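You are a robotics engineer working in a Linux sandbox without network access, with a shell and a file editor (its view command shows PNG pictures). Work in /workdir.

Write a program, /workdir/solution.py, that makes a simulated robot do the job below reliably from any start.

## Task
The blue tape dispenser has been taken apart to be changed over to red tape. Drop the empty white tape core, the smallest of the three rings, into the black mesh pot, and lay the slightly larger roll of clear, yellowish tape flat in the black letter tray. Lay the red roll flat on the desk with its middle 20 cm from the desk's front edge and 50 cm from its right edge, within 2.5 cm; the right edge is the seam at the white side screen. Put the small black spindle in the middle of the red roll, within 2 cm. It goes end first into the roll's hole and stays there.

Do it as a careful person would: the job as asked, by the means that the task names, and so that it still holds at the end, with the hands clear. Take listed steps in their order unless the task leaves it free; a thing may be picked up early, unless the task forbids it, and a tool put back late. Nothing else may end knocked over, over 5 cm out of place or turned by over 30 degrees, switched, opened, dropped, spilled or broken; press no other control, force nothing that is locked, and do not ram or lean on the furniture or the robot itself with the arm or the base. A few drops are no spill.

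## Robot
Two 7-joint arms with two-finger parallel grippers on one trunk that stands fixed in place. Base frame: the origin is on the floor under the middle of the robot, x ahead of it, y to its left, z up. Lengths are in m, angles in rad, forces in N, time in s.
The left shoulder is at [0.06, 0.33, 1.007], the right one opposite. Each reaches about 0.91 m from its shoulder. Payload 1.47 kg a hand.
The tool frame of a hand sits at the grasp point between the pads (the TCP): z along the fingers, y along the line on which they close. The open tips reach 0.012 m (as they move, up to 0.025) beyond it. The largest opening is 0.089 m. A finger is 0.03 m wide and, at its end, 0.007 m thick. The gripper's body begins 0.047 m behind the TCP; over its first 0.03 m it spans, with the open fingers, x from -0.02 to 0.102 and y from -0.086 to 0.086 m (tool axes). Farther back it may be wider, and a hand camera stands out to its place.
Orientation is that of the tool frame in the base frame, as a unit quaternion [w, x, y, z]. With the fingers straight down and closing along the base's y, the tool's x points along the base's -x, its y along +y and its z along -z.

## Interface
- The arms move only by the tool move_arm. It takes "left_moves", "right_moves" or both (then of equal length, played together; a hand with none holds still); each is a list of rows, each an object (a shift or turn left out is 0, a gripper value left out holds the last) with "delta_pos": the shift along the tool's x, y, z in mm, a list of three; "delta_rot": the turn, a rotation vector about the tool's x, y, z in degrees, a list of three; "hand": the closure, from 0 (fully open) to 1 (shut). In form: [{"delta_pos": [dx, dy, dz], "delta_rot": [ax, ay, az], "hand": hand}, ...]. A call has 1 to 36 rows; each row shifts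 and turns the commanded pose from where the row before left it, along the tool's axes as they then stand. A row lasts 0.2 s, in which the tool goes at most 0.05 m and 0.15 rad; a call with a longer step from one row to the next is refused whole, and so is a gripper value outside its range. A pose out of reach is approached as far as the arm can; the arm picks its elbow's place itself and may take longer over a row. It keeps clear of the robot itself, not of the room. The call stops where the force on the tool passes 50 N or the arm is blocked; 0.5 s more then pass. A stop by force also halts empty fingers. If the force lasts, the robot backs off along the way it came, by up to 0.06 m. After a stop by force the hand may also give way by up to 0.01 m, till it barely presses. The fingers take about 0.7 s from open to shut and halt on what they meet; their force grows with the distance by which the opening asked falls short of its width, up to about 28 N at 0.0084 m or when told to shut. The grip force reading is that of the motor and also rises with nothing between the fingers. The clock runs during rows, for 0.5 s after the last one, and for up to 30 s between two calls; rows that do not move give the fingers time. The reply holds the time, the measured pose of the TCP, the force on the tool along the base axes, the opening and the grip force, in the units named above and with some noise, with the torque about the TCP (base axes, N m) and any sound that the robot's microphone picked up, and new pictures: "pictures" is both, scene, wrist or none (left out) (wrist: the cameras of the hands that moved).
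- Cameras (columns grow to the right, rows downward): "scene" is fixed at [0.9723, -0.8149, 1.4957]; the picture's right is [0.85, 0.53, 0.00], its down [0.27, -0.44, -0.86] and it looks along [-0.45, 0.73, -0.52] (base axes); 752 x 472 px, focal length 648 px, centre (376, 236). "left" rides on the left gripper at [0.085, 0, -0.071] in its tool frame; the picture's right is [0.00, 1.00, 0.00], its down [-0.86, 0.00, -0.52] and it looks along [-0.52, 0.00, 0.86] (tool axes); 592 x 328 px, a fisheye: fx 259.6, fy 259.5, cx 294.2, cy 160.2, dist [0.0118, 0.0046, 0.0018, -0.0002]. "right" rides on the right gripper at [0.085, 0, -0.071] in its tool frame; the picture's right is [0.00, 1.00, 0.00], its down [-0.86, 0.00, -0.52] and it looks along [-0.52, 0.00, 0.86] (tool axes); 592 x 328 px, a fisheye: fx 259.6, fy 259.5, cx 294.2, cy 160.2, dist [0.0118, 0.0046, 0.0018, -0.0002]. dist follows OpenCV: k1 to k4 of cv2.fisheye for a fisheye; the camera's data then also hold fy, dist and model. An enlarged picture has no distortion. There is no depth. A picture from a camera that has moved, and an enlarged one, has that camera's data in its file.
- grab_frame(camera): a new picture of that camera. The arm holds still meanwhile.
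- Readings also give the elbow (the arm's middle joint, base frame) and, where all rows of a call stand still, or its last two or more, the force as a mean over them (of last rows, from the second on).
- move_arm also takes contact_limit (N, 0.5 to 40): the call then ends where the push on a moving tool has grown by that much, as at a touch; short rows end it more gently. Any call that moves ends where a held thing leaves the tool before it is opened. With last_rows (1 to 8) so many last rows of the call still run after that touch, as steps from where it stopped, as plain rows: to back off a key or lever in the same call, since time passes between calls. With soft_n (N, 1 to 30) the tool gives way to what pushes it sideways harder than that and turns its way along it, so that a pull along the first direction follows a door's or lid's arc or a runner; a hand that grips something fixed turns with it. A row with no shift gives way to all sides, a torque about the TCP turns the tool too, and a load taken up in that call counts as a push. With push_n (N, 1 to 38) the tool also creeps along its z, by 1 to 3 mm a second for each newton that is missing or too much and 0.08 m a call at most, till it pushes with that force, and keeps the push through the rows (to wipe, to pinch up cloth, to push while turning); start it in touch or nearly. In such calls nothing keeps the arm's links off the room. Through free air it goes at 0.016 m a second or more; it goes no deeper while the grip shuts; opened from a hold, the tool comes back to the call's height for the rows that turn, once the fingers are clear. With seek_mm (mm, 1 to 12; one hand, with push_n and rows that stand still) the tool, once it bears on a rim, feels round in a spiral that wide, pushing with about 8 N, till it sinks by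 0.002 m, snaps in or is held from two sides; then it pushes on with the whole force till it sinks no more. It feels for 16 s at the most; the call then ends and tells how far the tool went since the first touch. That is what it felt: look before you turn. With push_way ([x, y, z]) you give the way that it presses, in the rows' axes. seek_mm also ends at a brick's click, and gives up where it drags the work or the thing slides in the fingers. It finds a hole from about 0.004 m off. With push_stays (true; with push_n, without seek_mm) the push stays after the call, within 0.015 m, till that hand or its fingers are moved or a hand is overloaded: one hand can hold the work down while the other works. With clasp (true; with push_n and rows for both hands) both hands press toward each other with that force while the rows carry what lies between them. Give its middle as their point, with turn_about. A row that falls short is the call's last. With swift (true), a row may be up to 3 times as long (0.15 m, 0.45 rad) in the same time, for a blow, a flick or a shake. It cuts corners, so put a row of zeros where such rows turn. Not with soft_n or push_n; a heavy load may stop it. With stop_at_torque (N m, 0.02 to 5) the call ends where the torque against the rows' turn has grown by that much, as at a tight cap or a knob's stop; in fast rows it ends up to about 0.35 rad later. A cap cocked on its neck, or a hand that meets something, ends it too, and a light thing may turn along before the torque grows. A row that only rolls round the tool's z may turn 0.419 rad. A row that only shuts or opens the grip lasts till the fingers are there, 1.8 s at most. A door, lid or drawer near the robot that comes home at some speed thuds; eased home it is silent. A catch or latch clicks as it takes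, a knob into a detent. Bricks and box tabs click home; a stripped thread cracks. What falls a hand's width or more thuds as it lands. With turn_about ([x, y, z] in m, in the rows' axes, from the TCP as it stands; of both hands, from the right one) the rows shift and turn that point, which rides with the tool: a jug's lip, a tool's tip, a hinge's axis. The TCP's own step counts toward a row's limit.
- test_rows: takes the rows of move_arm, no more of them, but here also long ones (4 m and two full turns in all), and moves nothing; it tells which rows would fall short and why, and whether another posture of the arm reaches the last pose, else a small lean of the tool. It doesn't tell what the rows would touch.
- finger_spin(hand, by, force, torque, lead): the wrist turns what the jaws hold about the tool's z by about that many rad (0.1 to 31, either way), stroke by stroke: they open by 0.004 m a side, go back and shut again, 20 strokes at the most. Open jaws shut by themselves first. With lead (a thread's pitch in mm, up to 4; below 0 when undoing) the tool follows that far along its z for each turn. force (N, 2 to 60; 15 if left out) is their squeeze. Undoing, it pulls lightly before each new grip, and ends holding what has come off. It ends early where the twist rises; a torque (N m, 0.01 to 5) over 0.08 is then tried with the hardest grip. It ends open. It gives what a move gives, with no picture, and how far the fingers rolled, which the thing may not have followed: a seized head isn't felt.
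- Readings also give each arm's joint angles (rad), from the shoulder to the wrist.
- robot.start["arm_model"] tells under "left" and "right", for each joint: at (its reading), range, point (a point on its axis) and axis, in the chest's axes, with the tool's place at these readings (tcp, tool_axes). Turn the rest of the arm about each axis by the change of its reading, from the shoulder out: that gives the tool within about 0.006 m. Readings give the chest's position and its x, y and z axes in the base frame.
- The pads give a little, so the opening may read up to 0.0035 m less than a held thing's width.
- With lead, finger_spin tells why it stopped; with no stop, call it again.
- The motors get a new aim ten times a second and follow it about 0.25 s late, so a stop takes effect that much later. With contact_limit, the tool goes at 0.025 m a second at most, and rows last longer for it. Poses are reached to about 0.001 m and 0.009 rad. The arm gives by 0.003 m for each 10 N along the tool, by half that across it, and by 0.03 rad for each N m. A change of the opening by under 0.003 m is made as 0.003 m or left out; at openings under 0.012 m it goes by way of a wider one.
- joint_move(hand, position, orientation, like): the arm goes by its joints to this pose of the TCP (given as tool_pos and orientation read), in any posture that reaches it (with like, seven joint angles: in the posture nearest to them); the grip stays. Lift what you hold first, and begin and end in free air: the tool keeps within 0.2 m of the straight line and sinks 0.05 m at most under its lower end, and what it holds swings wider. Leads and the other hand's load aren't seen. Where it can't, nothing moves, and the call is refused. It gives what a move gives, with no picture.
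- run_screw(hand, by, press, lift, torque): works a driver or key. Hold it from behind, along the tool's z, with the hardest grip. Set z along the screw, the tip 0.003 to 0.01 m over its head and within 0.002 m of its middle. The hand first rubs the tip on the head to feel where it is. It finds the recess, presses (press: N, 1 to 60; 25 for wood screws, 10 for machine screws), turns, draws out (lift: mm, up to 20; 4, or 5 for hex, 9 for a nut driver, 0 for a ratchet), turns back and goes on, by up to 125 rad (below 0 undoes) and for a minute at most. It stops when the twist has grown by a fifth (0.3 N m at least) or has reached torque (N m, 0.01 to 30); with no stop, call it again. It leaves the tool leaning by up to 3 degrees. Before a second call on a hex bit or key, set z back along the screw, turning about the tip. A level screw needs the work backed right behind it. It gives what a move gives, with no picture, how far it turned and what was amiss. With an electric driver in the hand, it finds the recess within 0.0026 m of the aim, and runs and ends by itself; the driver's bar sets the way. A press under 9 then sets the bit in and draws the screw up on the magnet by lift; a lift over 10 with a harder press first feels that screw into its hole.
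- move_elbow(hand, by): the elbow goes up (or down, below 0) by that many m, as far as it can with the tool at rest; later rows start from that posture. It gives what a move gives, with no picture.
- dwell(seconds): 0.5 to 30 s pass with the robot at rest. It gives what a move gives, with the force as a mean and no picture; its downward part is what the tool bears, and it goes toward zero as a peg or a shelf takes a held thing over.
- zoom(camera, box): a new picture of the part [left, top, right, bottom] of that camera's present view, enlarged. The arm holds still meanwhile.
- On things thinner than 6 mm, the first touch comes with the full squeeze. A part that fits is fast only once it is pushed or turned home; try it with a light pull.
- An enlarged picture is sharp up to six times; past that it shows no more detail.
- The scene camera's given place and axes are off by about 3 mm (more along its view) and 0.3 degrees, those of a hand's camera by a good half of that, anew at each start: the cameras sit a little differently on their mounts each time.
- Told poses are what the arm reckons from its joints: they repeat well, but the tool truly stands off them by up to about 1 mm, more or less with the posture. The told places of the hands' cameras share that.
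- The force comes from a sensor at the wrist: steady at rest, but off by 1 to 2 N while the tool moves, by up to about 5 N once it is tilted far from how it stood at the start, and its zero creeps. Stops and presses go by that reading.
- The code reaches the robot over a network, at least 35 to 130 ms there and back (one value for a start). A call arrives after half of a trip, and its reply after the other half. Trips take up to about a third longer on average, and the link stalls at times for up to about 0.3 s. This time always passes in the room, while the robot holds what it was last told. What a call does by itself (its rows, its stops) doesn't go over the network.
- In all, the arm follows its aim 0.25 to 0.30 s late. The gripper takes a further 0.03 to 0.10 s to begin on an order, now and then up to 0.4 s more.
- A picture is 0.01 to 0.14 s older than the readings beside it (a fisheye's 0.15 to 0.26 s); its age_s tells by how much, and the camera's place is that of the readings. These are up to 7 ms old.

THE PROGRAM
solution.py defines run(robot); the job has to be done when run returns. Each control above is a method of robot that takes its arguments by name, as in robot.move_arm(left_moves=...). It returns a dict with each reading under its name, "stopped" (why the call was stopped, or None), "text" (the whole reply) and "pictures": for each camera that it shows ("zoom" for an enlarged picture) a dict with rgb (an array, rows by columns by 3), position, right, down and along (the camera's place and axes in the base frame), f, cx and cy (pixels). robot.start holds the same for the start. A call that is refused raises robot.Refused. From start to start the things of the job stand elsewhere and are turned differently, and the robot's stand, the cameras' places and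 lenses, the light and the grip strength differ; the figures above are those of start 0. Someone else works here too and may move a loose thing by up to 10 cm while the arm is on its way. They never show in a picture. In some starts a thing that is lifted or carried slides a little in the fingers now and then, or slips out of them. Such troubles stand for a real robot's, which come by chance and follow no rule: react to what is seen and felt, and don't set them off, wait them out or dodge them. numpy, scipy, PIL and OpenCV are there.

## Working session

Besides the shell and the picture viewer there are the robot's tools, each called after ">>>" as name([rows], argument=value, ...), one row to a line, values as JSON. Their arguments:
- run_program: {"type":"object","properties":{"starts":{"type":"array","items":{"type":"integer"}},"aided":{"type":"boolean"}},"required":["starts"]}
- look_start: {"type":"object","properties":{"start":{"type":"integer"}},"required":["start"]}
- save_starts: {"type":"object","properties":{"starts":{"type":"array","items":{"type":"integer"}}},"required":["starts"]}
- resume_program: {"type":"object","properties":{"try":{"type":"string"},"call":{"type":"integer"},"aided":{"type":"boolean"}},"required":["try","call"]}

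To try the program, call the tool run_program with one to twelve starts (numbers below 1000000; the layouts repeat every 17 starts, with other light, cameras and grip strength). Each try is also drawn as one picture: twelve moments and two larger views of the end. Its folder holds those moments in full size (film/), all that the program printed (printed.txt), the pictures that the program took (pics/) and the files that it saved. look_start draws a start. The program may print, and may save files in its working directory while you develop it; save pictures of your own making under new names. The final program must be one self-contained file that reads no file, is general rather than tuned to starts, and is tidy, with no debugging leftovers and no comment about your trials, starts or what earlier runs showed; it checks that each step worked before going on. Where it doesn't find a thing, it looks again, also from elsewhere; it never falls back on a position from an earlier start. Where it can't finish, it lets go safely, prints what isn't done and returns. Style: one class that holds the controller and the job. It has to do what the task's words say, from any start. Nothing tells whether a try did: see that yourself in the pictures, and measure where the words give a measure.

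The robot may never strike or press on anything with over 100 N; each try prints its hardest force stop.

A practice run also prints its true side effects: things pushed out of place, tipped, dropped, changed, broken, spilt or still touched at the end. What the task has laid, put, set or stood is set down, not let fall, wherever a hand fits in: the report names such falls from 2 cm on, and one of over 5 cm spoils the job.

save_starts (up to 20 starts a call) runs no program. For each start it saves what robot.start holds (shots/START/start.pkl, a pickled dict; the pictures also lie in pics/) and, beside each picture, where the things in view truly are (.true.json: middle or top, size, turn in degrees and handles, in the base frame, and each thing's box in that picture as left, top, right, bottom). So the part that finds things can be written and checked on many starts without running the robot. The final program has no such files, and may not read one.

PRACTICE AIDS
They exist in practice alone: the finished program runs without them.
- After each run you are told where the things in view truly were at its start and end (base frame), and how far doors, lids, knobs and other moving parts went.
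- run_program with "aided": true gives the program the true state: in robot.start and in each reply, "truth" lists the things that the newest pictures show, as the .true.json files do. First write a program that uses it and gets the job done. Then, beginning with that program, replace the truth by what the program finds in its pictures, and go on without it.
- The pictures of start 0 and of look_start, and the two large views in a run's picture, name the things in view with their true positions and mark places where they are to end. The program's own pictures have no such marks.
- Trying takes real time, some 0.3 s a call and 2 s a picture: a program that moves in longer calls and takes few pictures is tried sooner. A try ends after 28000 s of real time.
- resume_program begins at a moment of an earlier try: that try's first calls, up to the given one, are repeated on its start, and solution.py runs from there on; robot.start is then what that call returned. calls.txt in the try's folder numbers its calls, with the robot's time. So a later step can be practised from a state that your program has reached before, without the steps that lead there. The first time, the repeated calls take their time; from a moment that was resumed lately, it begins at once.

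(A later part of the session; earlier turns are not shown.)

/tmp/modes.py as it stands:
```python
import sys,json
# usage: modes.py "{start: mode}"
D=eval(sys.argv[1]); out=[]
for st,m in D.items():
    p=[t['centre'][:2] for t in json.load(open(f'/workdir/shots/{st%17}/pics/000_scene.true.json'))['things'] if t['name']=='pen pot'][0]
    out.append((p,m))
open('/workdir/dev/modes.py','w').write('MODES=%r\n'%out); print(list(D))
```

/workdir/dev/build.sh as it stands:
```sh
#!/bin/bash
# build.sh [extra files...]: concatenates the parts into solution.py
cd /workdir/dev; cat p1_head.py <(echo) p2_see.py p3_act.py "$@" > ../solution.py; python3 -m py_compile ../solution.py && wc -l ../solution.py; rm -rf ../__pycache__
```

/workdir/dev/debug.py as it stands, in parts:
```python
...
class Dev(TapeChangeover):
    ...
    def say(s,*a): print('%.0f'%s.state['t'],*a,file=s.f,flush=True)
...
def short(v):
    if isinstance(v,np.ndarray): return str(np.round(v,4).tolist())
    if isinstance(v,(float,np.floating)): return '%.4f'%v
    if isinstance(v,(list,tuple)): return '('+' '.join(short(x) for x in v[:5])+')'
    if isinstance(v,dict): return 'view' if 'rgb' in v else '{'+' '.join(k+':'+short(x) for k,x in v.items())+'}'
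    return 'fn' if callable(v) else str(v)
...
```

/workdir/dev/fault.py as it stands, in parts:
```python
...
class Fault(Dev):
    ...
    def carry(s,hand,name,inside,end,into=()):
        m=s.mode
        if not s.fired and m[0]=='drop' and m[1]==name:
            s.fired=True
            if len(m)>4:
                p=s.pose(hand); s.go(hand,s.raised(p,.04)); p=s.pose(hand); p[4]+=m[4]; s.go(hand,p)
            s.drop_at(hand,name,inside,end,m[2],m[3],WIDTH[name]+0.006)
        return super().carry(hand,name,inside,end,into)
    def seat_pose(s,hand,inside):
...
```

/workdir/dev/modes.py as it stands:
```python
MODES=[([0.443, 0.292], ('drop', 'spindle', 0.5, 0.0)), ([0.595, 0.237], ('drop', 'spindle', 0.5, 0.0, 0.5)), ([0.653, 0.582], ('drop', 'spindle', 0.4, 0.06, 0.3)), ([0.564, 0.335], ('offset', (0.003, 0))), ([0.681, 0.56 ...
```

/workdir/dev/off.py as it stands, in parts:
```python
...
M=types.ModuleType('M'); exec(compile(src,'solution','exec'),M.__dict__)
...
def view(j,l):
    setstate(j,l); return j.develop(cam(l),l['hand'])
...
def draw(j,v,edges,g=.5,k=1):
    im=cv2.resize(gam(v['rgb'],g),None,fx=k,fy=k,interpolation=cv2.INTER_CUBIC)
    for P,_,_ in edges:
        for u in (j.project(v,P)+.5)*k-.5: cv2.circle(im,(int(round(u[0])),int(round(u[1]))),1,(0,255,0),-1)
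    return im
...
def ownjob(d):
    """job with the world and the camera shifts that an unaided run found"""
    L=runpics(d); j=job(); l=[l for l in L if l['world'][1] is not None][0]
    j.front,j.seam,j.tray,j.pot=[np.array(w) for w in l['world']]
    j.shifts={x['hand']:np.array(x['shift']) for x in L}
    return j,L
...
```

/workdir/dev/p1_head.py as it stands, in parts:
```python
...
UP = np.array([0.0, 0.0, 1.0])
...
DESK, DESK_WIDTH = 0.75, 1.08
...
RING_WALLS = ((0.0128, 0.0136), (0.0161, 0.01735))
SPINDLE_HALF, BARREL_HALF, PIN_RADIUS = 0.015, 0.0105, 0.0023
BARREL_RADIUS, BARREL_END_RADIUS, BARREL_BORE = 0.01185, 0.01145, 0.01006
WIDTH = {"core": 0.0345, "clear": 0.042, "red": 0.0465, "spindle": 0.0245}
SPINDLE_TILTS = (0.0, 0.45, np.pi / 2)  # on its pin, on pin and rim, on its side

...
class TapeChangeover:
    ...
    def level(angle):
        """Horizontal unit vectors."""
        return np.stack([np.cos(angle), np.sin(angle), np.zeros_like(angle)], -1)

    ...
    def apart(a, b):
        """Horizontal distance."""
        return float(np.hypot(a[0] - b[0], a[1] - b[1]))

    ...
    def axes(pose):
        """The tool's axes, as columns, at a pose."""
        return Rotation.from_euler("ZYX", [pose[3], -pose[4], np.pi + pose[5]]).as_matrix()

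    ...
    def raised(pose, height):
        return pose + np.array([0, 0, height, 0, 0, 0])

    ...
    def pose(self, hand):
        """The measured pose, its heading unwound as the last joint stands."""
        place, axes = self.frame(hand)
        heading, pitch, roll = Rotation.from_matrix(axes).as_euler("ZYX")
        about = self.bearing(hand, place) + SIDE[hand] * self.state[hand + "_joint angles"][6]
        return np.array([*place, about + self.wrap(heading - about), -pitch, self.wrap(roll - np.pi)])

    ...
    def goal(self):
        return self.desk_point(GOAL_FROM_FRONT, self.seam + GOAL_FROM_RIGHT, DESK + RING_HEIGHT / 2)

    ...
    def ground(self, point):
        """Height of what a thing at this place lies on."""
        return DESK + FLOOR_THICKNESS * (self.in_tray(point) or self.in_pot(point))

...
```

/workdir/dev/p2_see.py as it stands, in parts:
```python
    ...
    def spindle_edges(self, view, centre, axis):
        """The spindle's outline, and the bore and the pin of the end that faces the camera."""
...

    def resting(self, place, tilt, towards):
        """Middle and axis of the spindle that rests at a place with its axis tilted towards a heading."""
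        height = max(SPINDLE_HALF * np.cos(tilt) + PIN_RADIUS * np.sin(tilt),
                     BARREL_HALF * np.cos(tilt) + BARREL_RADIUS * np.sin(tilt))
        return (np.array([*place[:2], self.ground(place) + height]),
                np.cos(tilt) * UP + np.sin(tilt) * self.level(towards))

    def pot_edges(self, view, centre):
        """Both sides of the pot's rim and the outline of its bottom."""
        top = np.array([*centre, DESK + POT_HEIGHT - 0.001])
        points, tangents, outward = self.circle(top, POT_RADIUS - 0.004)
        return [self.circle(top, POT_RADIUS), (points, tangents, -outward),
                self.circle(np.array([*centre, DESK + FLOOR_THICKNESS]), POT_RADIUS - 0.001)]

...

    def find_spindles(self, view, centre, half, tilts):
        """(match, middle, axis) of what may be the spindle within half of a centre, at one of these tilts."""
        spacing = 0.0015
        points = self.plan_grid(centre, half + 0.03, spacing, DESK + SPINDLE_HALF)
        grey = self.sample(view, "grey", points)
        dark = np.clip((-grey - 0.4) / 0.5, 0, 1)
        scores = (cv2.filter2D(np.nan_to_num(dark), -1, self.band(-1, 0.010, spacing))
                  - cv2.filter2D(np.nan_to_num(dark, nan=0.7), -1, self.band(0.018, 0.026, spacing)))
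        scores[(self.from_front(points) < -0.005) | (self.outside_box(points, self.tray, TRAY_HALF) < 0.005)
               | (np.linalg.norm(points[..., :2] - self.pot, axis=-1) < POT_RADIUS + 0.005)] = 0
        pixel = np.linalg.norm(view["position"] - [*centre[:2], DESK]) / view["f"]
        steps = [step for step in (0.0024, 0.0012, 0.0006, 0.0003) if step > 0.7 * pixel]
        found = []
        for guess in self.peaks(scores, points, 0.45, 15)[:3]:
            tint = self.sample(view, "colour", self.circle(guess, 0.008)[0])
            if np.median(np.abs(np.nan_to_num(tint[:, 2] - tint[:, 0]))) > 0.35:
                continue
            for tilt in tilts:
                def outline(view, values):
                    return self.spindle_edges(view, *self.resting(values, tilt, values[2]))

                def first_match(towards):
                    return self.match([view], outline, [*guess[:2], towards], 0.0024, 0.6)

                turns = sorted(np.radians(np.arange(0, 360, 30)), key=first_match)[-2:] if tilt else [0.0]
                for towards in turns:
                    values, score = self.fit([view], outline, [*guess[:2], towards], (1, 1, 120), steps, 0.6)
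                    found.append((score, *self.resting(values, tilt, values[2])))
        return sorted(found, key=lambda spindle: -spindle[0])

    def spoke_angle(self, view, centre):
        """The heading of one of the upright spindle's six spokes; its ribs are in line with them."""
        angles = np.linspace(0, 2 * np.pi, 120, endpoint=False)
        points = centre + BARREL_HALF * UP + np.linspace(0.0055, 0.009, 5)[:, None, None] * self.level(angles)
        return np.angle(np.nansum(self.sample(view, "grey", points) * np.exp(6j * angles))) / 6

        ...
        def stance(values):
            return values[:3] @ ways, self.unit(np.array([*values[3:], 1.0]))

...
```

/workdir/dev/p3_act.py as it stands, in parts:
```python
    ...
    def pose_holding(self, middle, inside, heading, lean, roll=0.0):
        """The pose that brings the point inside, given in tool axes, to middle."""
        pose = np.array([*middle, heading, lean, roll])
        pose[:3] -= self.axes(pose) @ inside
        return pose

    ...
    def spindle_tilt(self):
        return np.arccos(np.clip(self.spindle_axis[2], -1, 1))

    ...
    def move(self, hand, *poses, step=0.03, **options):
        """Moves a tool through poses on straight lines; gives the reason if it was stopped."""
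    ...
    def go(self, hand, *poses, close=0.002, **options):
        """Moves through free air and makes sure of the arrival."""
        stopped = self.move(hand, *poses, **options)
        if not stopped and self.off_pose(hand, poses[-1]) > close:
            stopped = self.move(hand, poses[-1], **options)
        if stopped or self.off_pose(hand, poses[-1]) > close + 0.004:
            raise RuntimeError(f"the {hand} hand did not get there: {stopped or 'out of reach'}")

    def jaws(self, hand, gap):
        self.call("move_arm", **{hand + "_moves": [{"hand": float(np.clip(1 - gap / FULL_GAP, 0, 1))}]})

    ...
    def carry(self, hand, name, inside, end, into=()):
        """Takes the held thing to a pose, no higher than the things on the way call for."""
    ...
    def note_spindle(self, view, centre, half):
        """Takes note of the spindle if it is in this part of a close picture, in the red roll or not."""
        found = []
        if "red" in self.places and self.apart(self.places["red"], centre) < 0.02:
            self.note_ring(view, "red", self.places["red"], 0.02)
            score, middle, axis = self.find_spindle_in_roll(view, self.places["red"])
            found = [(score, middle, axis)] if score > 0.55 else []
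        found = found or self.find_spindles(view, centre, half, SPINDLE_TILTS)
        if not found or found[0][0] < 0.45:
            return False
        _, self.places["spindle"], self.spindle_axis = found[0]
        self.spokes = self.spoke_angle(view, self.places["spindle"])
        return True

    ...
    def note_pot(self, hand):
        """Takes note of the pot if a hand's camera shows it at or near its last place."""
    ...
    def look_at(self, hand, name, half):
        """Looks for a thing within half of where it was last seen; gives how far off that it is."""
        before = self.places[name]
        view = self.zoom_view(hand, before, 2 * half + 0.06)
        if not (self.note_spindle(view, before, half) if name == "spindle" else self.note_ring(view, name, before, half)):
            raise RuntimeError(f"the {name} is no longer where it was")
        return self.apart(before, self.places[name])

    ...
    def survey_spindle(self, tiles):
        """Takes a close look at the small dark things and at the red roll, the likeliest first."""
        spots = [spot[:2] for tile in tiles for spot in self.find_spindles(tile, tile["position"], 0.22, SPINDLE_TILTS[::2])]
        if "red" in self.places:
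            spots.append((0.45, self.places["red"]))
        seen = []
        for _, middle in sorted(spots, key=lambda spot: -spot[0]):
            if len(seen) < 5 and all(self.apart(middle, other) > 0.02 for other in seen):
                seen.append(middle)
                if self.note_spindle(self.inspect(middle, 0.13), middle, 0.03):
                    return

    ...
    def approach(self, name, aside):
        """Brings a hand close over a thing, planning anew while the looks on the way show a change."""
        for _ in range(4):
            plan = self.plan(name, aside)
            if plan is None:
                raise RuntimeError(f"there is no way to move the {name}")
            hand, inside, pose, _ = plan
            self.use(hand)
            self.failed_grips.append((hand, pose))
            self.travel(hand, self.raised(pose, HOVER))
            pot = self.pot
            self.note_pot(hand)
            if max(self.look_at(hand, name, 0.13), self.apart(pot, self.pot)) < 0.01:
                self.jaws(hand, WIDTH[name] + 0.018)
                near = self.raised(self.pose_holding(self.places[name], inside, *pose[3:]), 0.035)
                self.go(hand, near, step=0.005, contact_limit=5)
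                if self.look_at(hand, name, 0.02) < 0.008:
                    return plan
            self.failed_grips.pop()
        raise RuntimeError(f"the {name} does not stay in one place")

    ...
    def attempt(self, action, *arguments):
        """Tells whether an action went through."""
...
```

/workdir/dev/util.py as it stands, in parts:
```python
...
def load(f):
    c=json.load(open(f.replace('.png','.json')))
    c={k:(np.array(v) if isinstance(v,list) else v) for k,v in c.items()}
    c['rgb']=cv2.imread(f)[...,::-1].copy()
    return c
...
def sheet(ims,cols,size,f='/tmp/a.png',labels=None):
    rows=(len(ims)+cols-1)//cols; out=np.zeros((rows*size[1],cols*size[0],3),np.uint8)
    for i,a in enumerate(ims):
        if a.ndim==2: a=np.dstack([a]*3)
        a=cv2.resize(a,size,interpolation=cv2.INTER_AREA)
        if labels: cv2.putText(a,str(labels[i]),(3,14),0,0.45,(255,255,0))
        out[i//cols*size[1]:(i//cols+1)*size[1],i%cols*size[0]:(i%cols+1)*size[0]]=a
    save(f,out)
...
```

```bash
cd /workdir; dev/build.sh debug.py
cp /tmp/modes.py dev/mkmodes.py
for s in 3000 3001 3002 3003 3004 3005; do echo == $s; sed -n '/FAULT/,$p' runs/013_start$s/trace.txt | grep -v "find_tray\|find_pot\|note_pot\|    gap\|stopped\|find_rings\|RAISED\| survey\|look_into\|carry" | sed 's/(0.0000 0.4500 1.5708)//; s/\]) (\([0-9.]*\) \[[^)]*)/]) \1/; s/) (0.*//' | cut -c1-170 | head -22; done
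```

```text
1249 ../solution.py
== 3000
193 FAULT drop spindle [0.6061, 0.1576, 0.8184, -0.2991, -0.0034, -0.0046]
202 #112 p36 put_back () -> None
242 #142 p53 find_spindles ([0.6089, 0.162, 0.765] 0.0300 ) -> ((0.6089 [0.6087, 0.1629, 0.765] [0.0, 0.0, 1.0]) 0.3721 (0.3678 [0.6042, 0.1628, 0.7646] [0.4349, 0.0054, 
242     {red:[0.5989, 0.0429, 0.756] clear:[0.5669, -0.2445, 0.76] core:[0.4433, 0.2903, 0.76] spindle:[0.6087, 0.1629, 0.765]} [0.0, 0.0, 1.0] {left:[-0.0003, -0.002, -0
250 #146 p55 find_spindles ([0.6087, 0.1629, 0.765] 0.1300 ) -> ((0.6576 [0.6084, 0.1636, 0.765] [0.0, 0.0, 1.0]) 0.5257 (0.5233 [0.6107, 0.1643, 0.7646] [-0.426, -0.0877
250 #146 p55 look_at (left spindle 0.1300) -> 0.0007
258 #149 p56 find_spindles ([0.6084, 0.1636, 0.765] 0.0200 ) -> ((0.4666 [0.6071, 0.164, 0.7646] [0.4211, -0.109, 0.9004]) 0.4661 (0.4075 [0.6101, 0.1631, 0.765] [0.0, 0.
258 #149 p56 look_at (left spindle 0.0200) -> 0.0014
263 #151 p56 take (spindle False) -> (left [0.0, 0.0, 0.0234] [0.5989, 0.0429, 0.7884, -0.4895, 0.0, 0.0])
266 #153 p57 find_held_spindle ([0.0, 0.0, 0.0234]) -> (0.9109 [0.5617, 0.0629, 0.7935] [0.0005, 0.0053, 1.0])
266 #153 p57 seat_pose (left [0.0, 0.0, 0.0234]) -> ([0.6013, 0.0415, 0.7896, -0.4909, -0.0059, 0.0039] [-0.0011, -0.0001, 0.0246])
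275 #157 p57 touch_down (left [0.6013, 0.0415, 0.7896, -0.4909, -0.0059, 0.0039]) -> 0.0045
285 #163 p58 find_spindle_in_roll ([0.6014, 0.0417, 0.756]) -> (0.8511 [0.6015, 0.0417, 0.7651] [0.0, 0.0, 1.0])
285 #163 p58 look_at (left spindle 0.0200) -> 0.0013
285 #163 p58 push_home (left [0.6013, 0.0415, 0.7896, -0.4909, -0.0059, 0.0039]) -> True
285 #163 p58 do_step (spindle) -> None
285 #163 p58 put_back () -> None
321 #193 p75 find_spindle_in_roll ([0.6011, 0.0418, 0.756]) -> (0.8208 [0.6011, 0.0419, 0.7652] [0.0, 0.0, 1.0])
321     {clear:[0.5668, -0.2447, 0.76] core:[0.4419, 0.2911, 0.76] red:[0.6011, 0.0418, 0.756] spindle:[0.6011, 0.0419, 0.7652]} [0.0, 0.0, 1.0] {left:[-0.0002, -0.0022, 
== 3001
233 FAULT drop spindle [0.5566, 0.0056, 0.8286, 0.7791, 0.5029, 0.0011]
244 #133 p43 put_back () -> None
285 #164 p60 find_spindles ([0.6145, 0.055, 0.765] 0.0300 ) -> ((0.6068 [0.6162, 0.0537, 0.765] [0.0, 0.0, 1.0]) 0.6068 (0.6067 [0.6162, 0.0537, 0.765] [0.0, 0.0, 1.0]
285     {red:[0.5511, -0.0089, 0.756] clear:[0.5447, -0.3323, 0.76] core:[0.5943, 0.2357, 0.76] spindle:[0.6162, 0.0537, 0.765]} [0.0, 0.0, 1.0] {left:[-0.0005, 0.0009, -
298 #169 p62 find_spindles ([0.6162, 0.0537, 0.765] 0.1300 ) -> ((0.6899 [0.613, 0.0565, 0.765] [0.0, 0.0, 1.0]) 0.5502 (0.5293 [0.6143, 0.0578, 0.7646] [-0.3116, -0.3034
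298 #169 p62 look_at (right spindle 0.1300) -> 0.0043
306 #172 p63 find_spindles ([0.613, 0.0565, 0.765] 0.0200 ) -> ((0.4646 [0.6125, 0.0558, 0.7646] [0.2985, 0.3164, 0.9004]) 0.4627 (0.4052 [0.6148, 0.0581, 0.765] [0.0, 0.
306 #172 p63 look_at (right spindle 0.0200) -> 0.0008
311 #174 p63 take (spindle False) -> (right [0.0, 0.0, 0.0234] [0.5511, -0.0089, 0.7884, 0.5791, 0.0, 0.0])
314 #176 p64 find_held_spindle ([0.0, 0.0, 0.0234]) -> (0.9086 [0.5162, -0.0306, 0.7955] [0.0129, 0.0012, 0.9999])
314 #176 p64 seat_pose (right [0.0, 0.0, 0.0234]) -> ([0.5512, -0.0082, 0.788, 0.5822, 0.0095, -0.0056] [-0.0008, -0.0003, 0.023])
323 #180 p64 touch_down (right [0.5512, -0.0082, 0.788, 0.5822, 0.0095, -0.0056]) -> 0.0040
332 #186 p65 find_spindle_in_roll ([0.5513, -0.0078, 0.756]) -> (0.8480 [0.5514, -0.0079, 0.7661] [0.0, 0.0, 1.0])
332 #186 p65 look_at (right spindle 0.0200) -> 0.0010
332 #186 p65 push_home (right [0.5512, -0.0082, 0.788, 0.5822, 0.0095, -0.0056]) -> True
332 #186 p65 do_step (spindle) -> None
332 #186 p65 put_back () -> None
370 #216 p82 find_spindle_in_roll ([0.5508, -0.0074, 0.756]) -> (0.8248 [0.5508, -0.0076, 0.7655] [0.0, 0.0, 1.0])
370     {clear:[0.5412, -0.3325, 0.76] core:[0.5945, 0.2355, 0.76] red:[0.5508, -0.0074, 0.756] spindle:[0.5508, -0.0076, 0.7655]} [0.0, 0.0, 1.0] {left:[-0.0005, 0.001, 
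== 3002
194 FAULT drop spindle [0.6388, 0.1399, 0.8883, -0.6288, 0.3053, -0.0042]
196   SOUND heard: thud
208 #111 p34 put_back () -> None
249 #141 p51 find_spindles ([0.6356, 0.1489, 0.765] 0.0300 ) -> ((0.5776 [0.6359, 0.1484, 0.765] [0.0, 0.0, 1.0]) 0.3659 (0.3048 [0.6338, 0.1476, 0.7618] [-0.1768, 0.9842
249     {clear:[0.5734, -0.1642, 0.76] red:[0.5991, 0.0911, 0.756] core:[0.6532, 0.5825, 0.76] spindle:[0.6359, 0.1484, 0.765]} [0.0, 0.0, 1.0] {left:[-0.0009, -0.0011, -
256 #145 p53 find_spindles ([0.6359, 0.1484, 0.765] 0.1300 ) -> ((0.6309 [0.6362, 0.1491, 0.765] [0.0, 0.0, 1.0]) 0.6308 (0.5180 [0.6336, 0.148, 0.7646] [0.4041, 0.1609, 
256 #145 p53 look_at (left spindle 0.1300) -> 0.0007
264 #148 p54 find_spindles ([0.6362, 0.1491, 0.765] 0.0200 ) -> ((0.4785 [0.6352, 0.1486, 0.7646] [0.4005, 0.1696, 0.9004]) 0.4774 (0.4196 [0.6381, 0.1497, 0.765] [0.0, 0
264 #148 p54 look_at (left spindle 0.0200) -> 0.0011
270 #150 p54 take (spindle False) -> (left [0.0, 0.0, 0.0234] [0.5991, 0.0911, 0.7884, -0.9408, 0.0, 0.0])
274 #152 p55 find_held_spindle ([0.0, 0.0, 0.0234]) -> (0.8971 [0.5758, 0.123, 0.794] [0.0065, -0.0185, 0.9998])
274 #152 p55 seat_pose (left [0.0, 0.0, 0.0234]) -> ([0.5995, 0.0902, 0.7887, -0.938, 0.0126, -0.0111] [0.0008, -0.0002, 0.0237])
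284 #156 p55 touch_down (left [0.5995, 0.0902, 0.7887, -0.938, 0.0126, -0.0111]) -> 0.0049
294 #162 p56 find_spindle_in_roll ([0.601, 0.0895, 0.756]) -> (0.8384 [0.6009, 0.0894, 0.7651] [0.0, 0.0, 1.0])
294 #162 p56 look_at (left spindle 0.0200) -> 0.0008
294 #162 p56 push_home (left [0.5995, 0.0902, 0.7887, -0.938, 0.0126, -0.0111]) -> True
294 #162 p56 do_step (spindle) -> None
294 #162 p56 put_back () -> None
332 #192 p73 find_spindle_in_roll ([0.6, 0.0908, 0.756]) -> (0.7546 [0.6, 0.0907, 0.7651] [0.0, 0.0, 1.0])
332     {clear:[0.5727, -0.1641, 0.76] core:[0.6538, 0.5825, 0.76] red:[0.6, 0.0908, 0.756] spindle:[0.6, 0.0907, 0.7651]} [0.0, 0.0, 1.0] {left:[-0.0011, -0.0013, -0.000
== 3003
197 FAULT offset
206 #112 p38 touch_down (left [0.5996, 0.0907, 0.7904, -0.4258, 0.1399, 0.0111]) -> 0.0068
208 #113 p38 push_home (left [0.5996, 0.0907, 0.7904, -0.4258, 0.1399, 0.0111]) -> False
212 #116 p39 find_held_spindle ([-0.0002, -0.0002, 0.0257]) -> (0.8967 [0.5665, 0.1065, 0.7947] [-0.0063, -0.0054, 1.0])
212 #116 p39 seat_pose (left [-0.0002, -0.0002, 0.0257]) -> ([0.5971, 0.0909, 0.7901, -0.4241, 0.1392, 0.0048] [-0.0004, -0.0001, 0.0253])
222 #120 p39 touch_down (left [0.5971, 0.0909, 0.7901, -0.4241, 0.1392, 0.0048]) -> 0.0041
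232 #126 p40 find_spindle_in_roll ([0.6023, 0.0882, 0.756]) -> (0.8338 [0.6023, 0.0881, 0.7659] [0.0, 0.0, 1.0])
232 #126 p40 look_at (left spindle 0.0200) -> 0.0028
232 #126 p40 push_home (left [0.5971, 0.0909, 0.7901, -0.4241, 0.1392, 0.0048]) -> True
232 #126 p40 do_step (spindle) -> None
232 #126 p40 put_back () -> None
273 #156 p57 find_spindle_in_roll ([0.6014, 0.0892, 0.756]) -> (0.8457 [0.6014, 0.0893, 0.7656] [0.0, 0.0, 1.0])
273     {clear:[0.6389, -0.1967, 0.76] core:[0.5597, 0.3365, 0.76] red:[0.6014, 0.0892, 0.756] spindle:[0.6014, 0.0893, 0.7656]} [0.0, 0.0, 1.0] {left:[0.0021, -0.0004, -
== 3004
201 FAULT offset
209 #111 p37 touch_down (left [0.5504, 0.0927, 0.7883, -0.458, -0.007, -0.0075]) -> 0.0074
212 #112 p37 push_home (left [0.5504, 0.0927, 0.7883, -0.458, -0.007, -0.0075]) -> False
215 #115 p38 find_held_spindle ([-0.0003, -0.0002, 0.0233]) -> (0.8971 [0.5146, 0.1106, 0.795] [0.0018, -0.0005, 1.0])
215 #115 p38 seat_pose (left [-0.0003, -0.0002, 0.0233]) -> ([0.5512, 0.0893, 0.7883, -0.458, -0.0067, -0.016] [-0.0003, -0.0008, 0.0233])
224 #119 p38 touch_down (left [0.5512, 0.0893, 0.7883, -0.458, -0.0067, -0.016]) -> 0.0044
234 #125 p39 find_spindle_in_roll ([0.5532, 0.0929, 0.756]) -> (0.8485 [0.5533, 0.0931, 0.7656] [0.0, 0.0, 1.0])
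234 #125 p39 look_at (left spindle 0.0200) -> 0.0040
234 #125 p39 push_home (left [0.5512, 0.0893, 0.7883, -0.458, -0.0067, -0.016]) -> True
234 #125 p39 do_step (spindle) -> None
234 #125 p39 put_back () -> None
276 #155 p56 find_spindle_in_roll ([0.5518, 0.0923, 0.756]) -> (0.8122 [0.5518, 0.0923, 0.7647] [0.0, 0.0, 1.0])
276     {clear:[0.4842, -0.1843, 0.76] core:[0.6802, 0.5576, 0.76] red:[0.5518, 0.0923, 0.756] spindle:[0.5518, 0.0923, 0.7647]} [0.0, 0.0, 1.0] {left:[0.0005, -0.002, -0
== 3005
213 FAULT ribs
218 #113 p36 find_held_spindle ([-0.0017, 0.0005, 0.0275]) -> (0.8917 [0.5672, 0.0107, 0.7949] [-0.0021, 0.0021, 1.0])
226 #116 p36 touch_down (left [0.6787, -0.0154, 0.7904, -0.5081, 0.1396, 0.0]) -> 0.0040
232 #119 p36 put_back () -> None
268 #148 p53 find_spindle_in_roll ([0.6818, -0.0179, 0.756]) -> (0.8024 [0.6818, -0.0178, 0.7703] [0.0, 0.0, 1.0])
268     {clear:[0.6399, -0.3008, 0.76] core:[0.6081, 0.1571, 0.76] red:[0.6818, -0.0179, 0.756] spindle:[0.6818, -0.0178, 0.7703]} [0.0, 0.0, 1.0] {left:[-0.0002, 0.0007,
275 #152 p55 look_at (right red 0.1300) -> 0.0009
282 #155 p56 look_at (right red 0.0200) -> 0.0001
288 #158 p56 take (red False) -> (right [0.0003, 0.0, 0.0209] [0.5992, -0.0126, 0.7766, 0.532, 0.1396, 0.0])
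295 #161 p56 touch_down (right [0.5992, -0.0126, 0.7766, 0.532, 0.1396, 0.0]) -> 0.0002
301 #165 p57 look_at (right red 0.0400) -> 0.0011
301 #165 p57 do_step (red) -> None
309 #171 p59 find_spindle_in_roll ([0.6029, -0.0105, 0.756]) -> (0.6377 [0.6028, -0.0104, 0.7688] [0.0, 0.0, 1.0])
309 #171 p59 look_at (right spindle 0.1300) -> 0.0008
316 #174 p60 find_spindle_in_roll ([0.6034, -0.0104, 0.756]) -> (0.9102 [0.6033, -0.0103, 0.7694] [0.0, 0.0, 1.0])
316 #174 p60 look_at (right spindle 0.0200) -> 0.0006
323 #177 p60 take (spindle False) -> (right [0.0, 0.0, 0.0234] [0.603, -0.0106, 0.7884, 0.5317, 0.0, 0.0])
333 #183 p61 find_spindle_in_roll ([0.6046, -0.009, 0.756]) -> (0.8557 [0.6045, -0.0089, 0.7653] [0.0, 0.0, 1.0])
333 #183 p61 look_at (right spindle 0.0200) -> 0.0019
333 #183 p61 push_home (right [0.603, -0.0106, 0.7884, 0.5317, 0.0, 0.0]) -> True
333 #183 p61 do_step (spindle) -> None
333 #183 p61 put_back () -> None
```

```bash
cd /workdir; for d in runs/011_* runs/012_* runs/013_*; do echo ${d: -4} $(grep -h "find_spindles.* 0.0200 (" $d/trace.txt | sed 's/.*-> ((\([0-9.]*\) \[[^]]*\] \[[^,]*,[^,]*, \([0-9.]*\)\].*/\1(\2)/'); done | tr '\n' ';'; cat > /tmp/m12.py <<'E'
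import sys; sys.path.insert(0,'/workdir/dev')
from off import *
ims=[];labs=[]
for d,i in (('runs/013_start3000',55),('runs/013_start3001',62),('runs/013_start3002',53),('runs/013_start3003',36),('runs/013_start3007',55),('runs/013_start3006',37)):
    j,L=ownjob(d)
    i=[k for k,l in enumerate(L) if l['tag']=='zoom_view/look_at' and 0.04<l['gap']<0.045 and abs(l['tool'][2]-.825)<.01][-1]
    l=L[i]; t=l['truth']['spindle']; print(d,i,t); v=view(j,l)
    f=j.find_spindles(v,np.array(t['centre']),.02,(0.0,))
    ims.append(draw(j,v,j.spindle_edges(v,*f[0][1:]),g=.45)); labs.append('%s %.2f'%(d[-4:],f[0][0]))
sheet(ims,3,(480,480),labels=labs)
E
python3 /tmp/m12.py
```

```text
2000 0.6587(1.0);2001 0.7116(1.0);2002 0.6761(1.0);2003 0.6991(1.0);2004 0.7303(1.0);2005 0.6968(1.0);2006 0.6784(1.0);2007 0.6925(1.0);2008 0.6955(1.0);2009 0.7220(1.0);2010 0.7058(1.0);2011 0.6907(1.0);2012 0.7015(1.0);2013 0.6233(1.0);2014 0.7245(1.0);2015 0.7061(1.0);3000 0.7016(1.0) 0.4666(0.9004);3001 0.7061(1.0) 0.4646(0.9004);3002 0.6787(1.0) 0.4785(0.9004);3003 0.6990(1.0);3004 0.6556(1.0);3005 0.6685(1.0);3006 0.7047(1.0);3007 0.7113(1.0);runs/013_start3000 55 {'name': 'tape spindle', 'centre': [0.606, 0.164, 0.76], 'size': [0.026, 0.024, 0.03], 'yaw': 154.0, 'tilt': 0, 'foot_top_z': [0.745, 0.775]}
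runs/013_start3001 62 {'name': 'tape spindle', 'centre': [0.612, 0.055, 0.76], 'size': [0.026, 0.024, 0.03], 'yaw': 112.0, 'tilt': 180, 'foot_top_z': [0.745, 0.775]}
runs/013_start3002 53 {'name': 'tape spindle', 'centre': [0.635, 0.149, 0.76], 'size': [0.026, 0.024, 0.03], 'yaw': 20.0, 'tilt': 0, 'foot_top_z': [0.746, 0.775]}
runs/013_start3003 36 {'name': 'tape spindle', 'centre': [0.739, 0.199, 0.765], 'size': [0.026, 0.024, 0.03], 'yaw': -14.0, 'tilt': 0, 'foot_top_z': [0.75, 0.78]}
runs/013_start3007 53 {'name': 'tape spindle', 'centre': [0.43, 0.128, 0.765], 'size': [0.026, 0.024, 0.03], 'yaw': 122.0, 'tilt': 0, 'foot_top_z': [0.75, 0.78]}
runs/013_start3006 37 {'name': 'tape spindle', 'centre': [0.664, 0.113, 0.765], 'size': [0.026, 0.024, 0.03], 'yaw': 91.0, 'tilt': 0, 'foot_top_z': [0.75, 0.78]}
```

View /tmp/a.png

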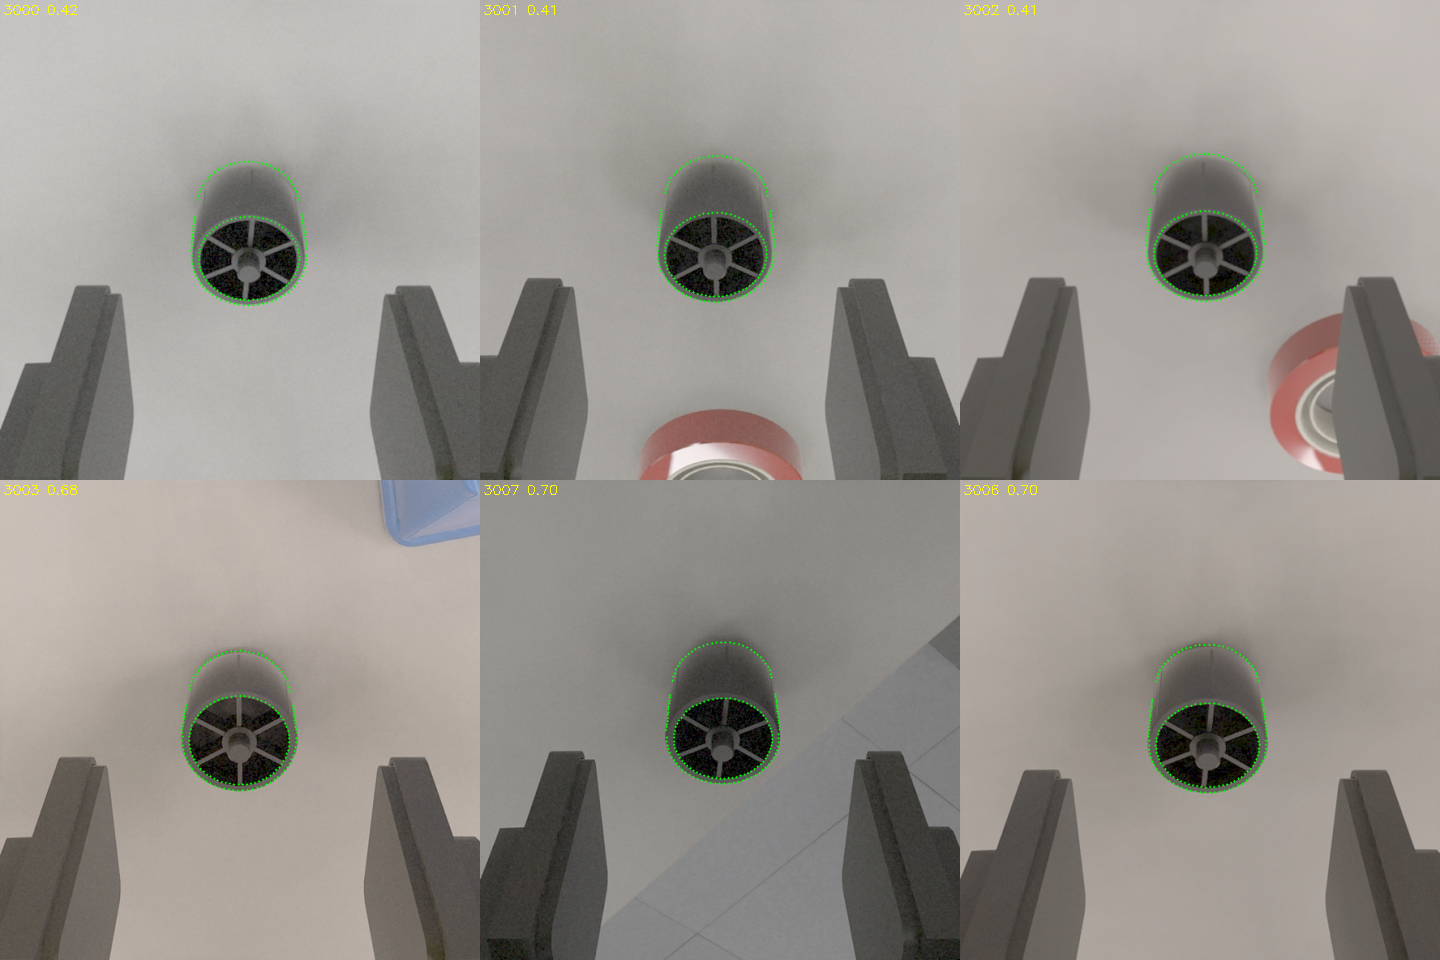

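```bash
cd /workdir; python3 - <<'E'
import json,numpy as np
for d in ('3000','3001','3002'):
    L=json.load(open('runs/013_start%s/log.json'%d)); last=None
    for i,l in enumerate(L):
        t=l['truth'].get('spindle')
        if t and (t['centre'],t['tilt'])!=last:
            last=(t['centre'],t['tilt']); print(d,i,l['t'],l['tag'],t['centre'],t['tilt'],t['yaw'],np.round(np.array(l['R']).T@(np.array(t['centre'])-l['tool']),4))
E
sed -n '/FAULT/,$p' runs/013_start3000/trace.txt | grep -A3 "take (" | cut -c1-200
```

```text
3000 0 5.6 frame_view/survey [0.646, 0.254, 0.765] 0 161.0 [0.1028 0.2466 0.3291]
3000 36 207.8 frame_view/survey [0.606, 0.164, 0.76] 0 154.0 [0.0276 0.2654 0.3058]
3000 56 266.0 zoom_view/seat_pose [0.561, 0.063, 0.794] 0 144.0 [-0.0018  0.0001  0.0241]
3000 57 285.4 zoom_view/look_at [0.601, 0.042, 0.765] 0 144.0 [-0.0015  0.0005  0.1244]
3001 0 5.6 frame_view/survey [0.595, 0.041, 0.765] 0 158.0 [0.0562 0.4585 0.3112]
3001 43 252.0 frame_view/survey [0.612, 0.055, 0.76] 180 112.0 [0.0349 0.3755 0.3076]
3001 63 313.5 zoom_view/seat_pose [0.516, -0.031, 0.796] 179 99.0 [-0.0012 -0.0001  0.0225]
3001 64 332.1 zoom_view/look_at [0.551, -0.008, 0.765] 180 98.0 [-0.003  -0.0012  0.1246]
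3002 0 6.0 frame_view/survey [0.68, 0.153, 0.765] 0 14.0 [0.1343 0.346  0.3435]
3002 34 213.8 frame_view/survey [0.635, 0.149, 0.76] 0 20.0 [0.0541 0.2814 0.3156]
3002 54 274.1 zoom_view/seat_pose [0.575, 0.124, 0.794] 1 -57.0 [-0.0004 -0.0002  0.0237]
3002 55 294.0 zoom_view/look_at [0.6, 0.09, 0.765] 0 -57.0 [-0.0017 -0.0007  0.1248]
263 #151 p56 take (spindle False) -> (left [0.0, 0.0, 0.0234] [0.5989, 0.0429, 0.7884, -0.4895, 0.0, 0.0])
263     gap 0.0236 [0.608, 0.1635, 0.789, -0.2951, -0.0, 0.0] [0.0, 0.2, 2.0] [0.305, 0.565, -0.012, 1.801, 0.009, 0.775, -0.005]
266 #152 p56 carry (left spindle [0.0, 0.0, 0.0234] [0.5636, 0.0617, 0.8184, -0.4895, 0.0, 0.0] (red)) -> None
266     gap 0.0236 [0.5627, 0.0622, 0.8181, -0.4909, -0.0039, -0.001] [0.0, 0.3, 0.4] [0.433, 0.508, 0.063, 1.799, -0.042, 0.838, 0.026]
```

```bash
cd /workdir; python3 - <<'E'
def rep(s,a,b):
    assert s.count(a)==1,(s.count(a),a); return s.replace(a,b)
s=open('dev/p1_head.py').read()
s=rep(s,"SPINDLE_TILTS = (0.0, 0.45, np.pi / 2)  # on its pin, on pin and rim, on its side","""
# How the spindle can rest, as its tilt and the height of its middle.
ON_PIN, ON_END, LEANING, LYING = (0.0, SPINDLE_HALF), (0.0, BARREL_HALF), (0.45, 0.0146), (np.pi / 2, BARREL_RADIUS)""")
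s=rep(s,"SPINDLE_HALF, BARREL_HALF, PIN_RADIUS = 0.015, 0.0105, 0.0023","SPINDLE_HALF, BARREL_HALF = 0.015, 0.0105")
open('dev/p1_head.py','w').write(s)
s=open('dev/p2_see.py').read()
a=s.index('    def resting'); b=s.index('    def pot_edges')
s=s[:a]+'''    def resting(self, stance, x, y, towards):
        """Middle and axis of the spindle that rests at a place with its axis tilted towards a heading."""
        tilt, height = stance
        return np.array([x, y, self.ground((x, y)) + height]), np.cos(tilt) * UP + np.sin(tilt) * self.level(towards)

'''+s[b:]
s=rep(s,'''    def find_spindles(self, view, centre, half, tilts):
        """(match, middle, axis) of what may be the spindle within half of a centre, at one of these tilts."""''','''    def find_spindles(self, view, centre, half, stances):
        """(match, middle, axis) of what may be the spindle within half of a centre, in one of these stances."""''')
s=rep(s,"            for tilt in tilts:\n","            for stance in stances:\n")
s=rep(s,"*self.resting(values, tilt, values[2]))\n\n","*self.resting(stance, *values))\n\n")
s=rep(s,"[-2:] if tilt else [0.0]","[-2:] if stance[0] else [0.0]")
s=rep(s,"found.append((score, *self.resting(values, tilt, values[2])))","found.append((score, *self.resting(stance, *values)))")
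open('dev/p2_see.py','w').write(s)
s=open('dev/p3_act.py').read()
s=rep(s,"self.find_spindles(view, centre, half, SPINDLE_TILTS)","self.find_spindles(view, centre, half, (ON_PIN, ON_END, LEANING, LYING))")
s=rep(s,"""        _, self.places["spindle"], self.spindle_axis = found[0]
        self.spokes = self.spoke_angle(view, self.places["spindle"])
""","""        _, middle, self.spindle_axis = found[0]
        self.spokes = self.spoke_angle(view, middle)
        if self.spindle_tilt() < 0.1:
            middle[2] = max(middle[2], DESK + SPINDLE_HALF)  # a lower grip would meet the roll
        self.places["spindle"] = middle
""")
s=rep(s,"""        spots = [spot[:2] for tile in tiles for spot in self.find_spindles(tile, tile["position"], 0.22, SPINDLE_TILTS[::2])]""","""        spots = [spot[:2] for tile in tiles
                 for spot in self.find_spindles(tile, tile["position"], 0.22, (ON_PIN, LYING))]""")
s=rep(s,"""            pot = self.pot
            self.note_pot(hand)
            if max(self.look_at(hand, name, 0.13), self.apart(pot, self.pot)) < 0.01:
""","""            pot, axis = self.pot, self.spindle_axis
            self.note_pot(hand)
            moved = max(self.look_at(hand, name, 0.13), self.apart(pot, self.pot))
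            if moved < 0.01 and abs(axis @ self.spindle_axis) > 0.97:
""")
open('dev/p3_act.py','w').write(s)
s=open('dev/fault.py').read()
s=rep(s,"        return super().carry(hand,name,inside,end,into)","""        if not s.fired and m[0]=='tip' and m[1]==name:
            s.fired=True; p=s.pose(hand); s.go(hand,s.raised(p,.04)); mid=p[:3]+s.axes(p)@inside
            q=s.pose_holding(mid+[*m[3],.03],inside,p[3],p[4]+m[2]); s.go(hand,q); s.move(hand,s.raised(q,-.04),step=.004,contact_limit=2)
            s.say('FAULT tip',short(s.pose(hand))); s.jaws(hand,WIDTH[name]+.008); s.move(hand,s.raised(s.pose(hand),.04)); s.jaws(hand,0.0)
        return super().carry(hand,name,inside,end,into)""")
open('dev/fault.py','w').write(s)
E
cat > /tmp/m13.py <<'E'
import sys; sys.path.insert(0,'/workdir/dev')
from off import *
for d in ('runs/013_start3000','runs/013_start3001','runs/013_start3002','runs/013_start3003'):
    j,L=ownjob(d)
    for i,l in enumerate(L):
        t=l['truth'].get('spindle')
        if l['tag'] in('zoom_view/look_at','zoom_view/inspect') and l['places'].get('spindle',t['centre']) and j.apart(l['tool'],t['centre'])<(.12 if 'insp' in l['tag'] else .03) and j.apart(t['centre'],j.goal())>.03:
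            v=view(j,l); r=[j.find_spindles(v,np.array(t['centre']),.02,(st,)) for st in (M.ON_PIN,M.ON_END,M.LEANING,M.LYING)]
            print(d[-4:],i,l['tag'],t['centre'][2],['%.2f'%x[0][0] if x else None for x in r])
E
python3 /tmp/m13.py
python3 dev/mkmodes.py "{3008:('tip','spindle',.97,(0,0)),3009:('tip','spindle',.97,(.03,0)),3010:('tip','spindle',.6,(0,0)),3011:('drop','clear',.6,0.02),3012:('drop','clear',1.,0.0),3013:('drop','red',.5,.08,.6),3014:('belief','tray',(.06,.07)),3015:('letgo',)}"; dev/build.sh debug.py fault.py modes.py
```

```text
3000 16 zoom_view/inspect 0.765 ['0.61', '0.61', '0.42', '0.29']
3000 32 zoom_view/look_at 0.765 ['0.68', '0.69', '0.55', '0.44']
3000 34 zoom_view/look_at 0.765 ['0.67', '0.69', '0.56', '0.46']
3000 35 zoom_view/look_at 0.765 ['0.70', '0.59', '0.42', '0.27']
3000 52 zoom_view/inspect 0.76 ['0.61', '0.64', '0.37', '0.31']
3000 54 zoom_view/look_at 0.76 ['0.66', '0.70', '0.53', '0.43']
3000 55 zoom_view/look_at 0.76 ['0.42', '0.73', '0.47', '0.31']
3001 16 zoom_view/inspect 0.765 ['0.64', '0.65', '0.40', '0.33']
3001 41 zoom_view/look_at 0.765 ['0.70', '0.71', '0.56', '0.46']
3001 42 zoom_view/look_at 0.765 ['0.71', '0.60', '0.42', '0.29']
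3001 59 zoom_view/inspect 0.76 ['0.61', '0.65', '0.39', '0.33']
3001 61 zoom_view/look_at 0.76 ['0.69', '0.73', '0.53', '0.45']
3001 62 zoom_view/look_at 0.76 ['0.41', '0.74', '0.47', '0.32']
3002 16 zoom_view/inspect 0.765 ['0.59', '0.61', '0.40', '0.32']
3002 32 zoom_view/look_at 0.765 ['0.65', '0.67', '0.54', '0.46']
3002 33 zoom_view/look_at 0.765 ['0.68', '0.60', '0.42', '0.29']
3002 50 zoom_view/inspect 0.76 ['0.58', '0.61', '0.37', '0.31']
3002 52 zoom_view/look_at 0.76 ['0.63', '0.67', '0.52', '0.44']
3002 53 zoom_view/look_at 0.76 ['0.41', '0.73', '0.48', '0.32']
3003 17 zoom_view/inspect 0.765 ['0.62', '0.57', '0.41', '0.29']
3003 35 zoom_view/look_at 0.765 ['0.68', '0.67', '0.55', '0.45']
3003 36 zoom_view/look_at 0.765 ['0.68', '0.57', '0.50', '0.27']
[3008, 3009, 3010, 3011, 3012, 3013, 3014, 3015]
1304 ../solution.py
```

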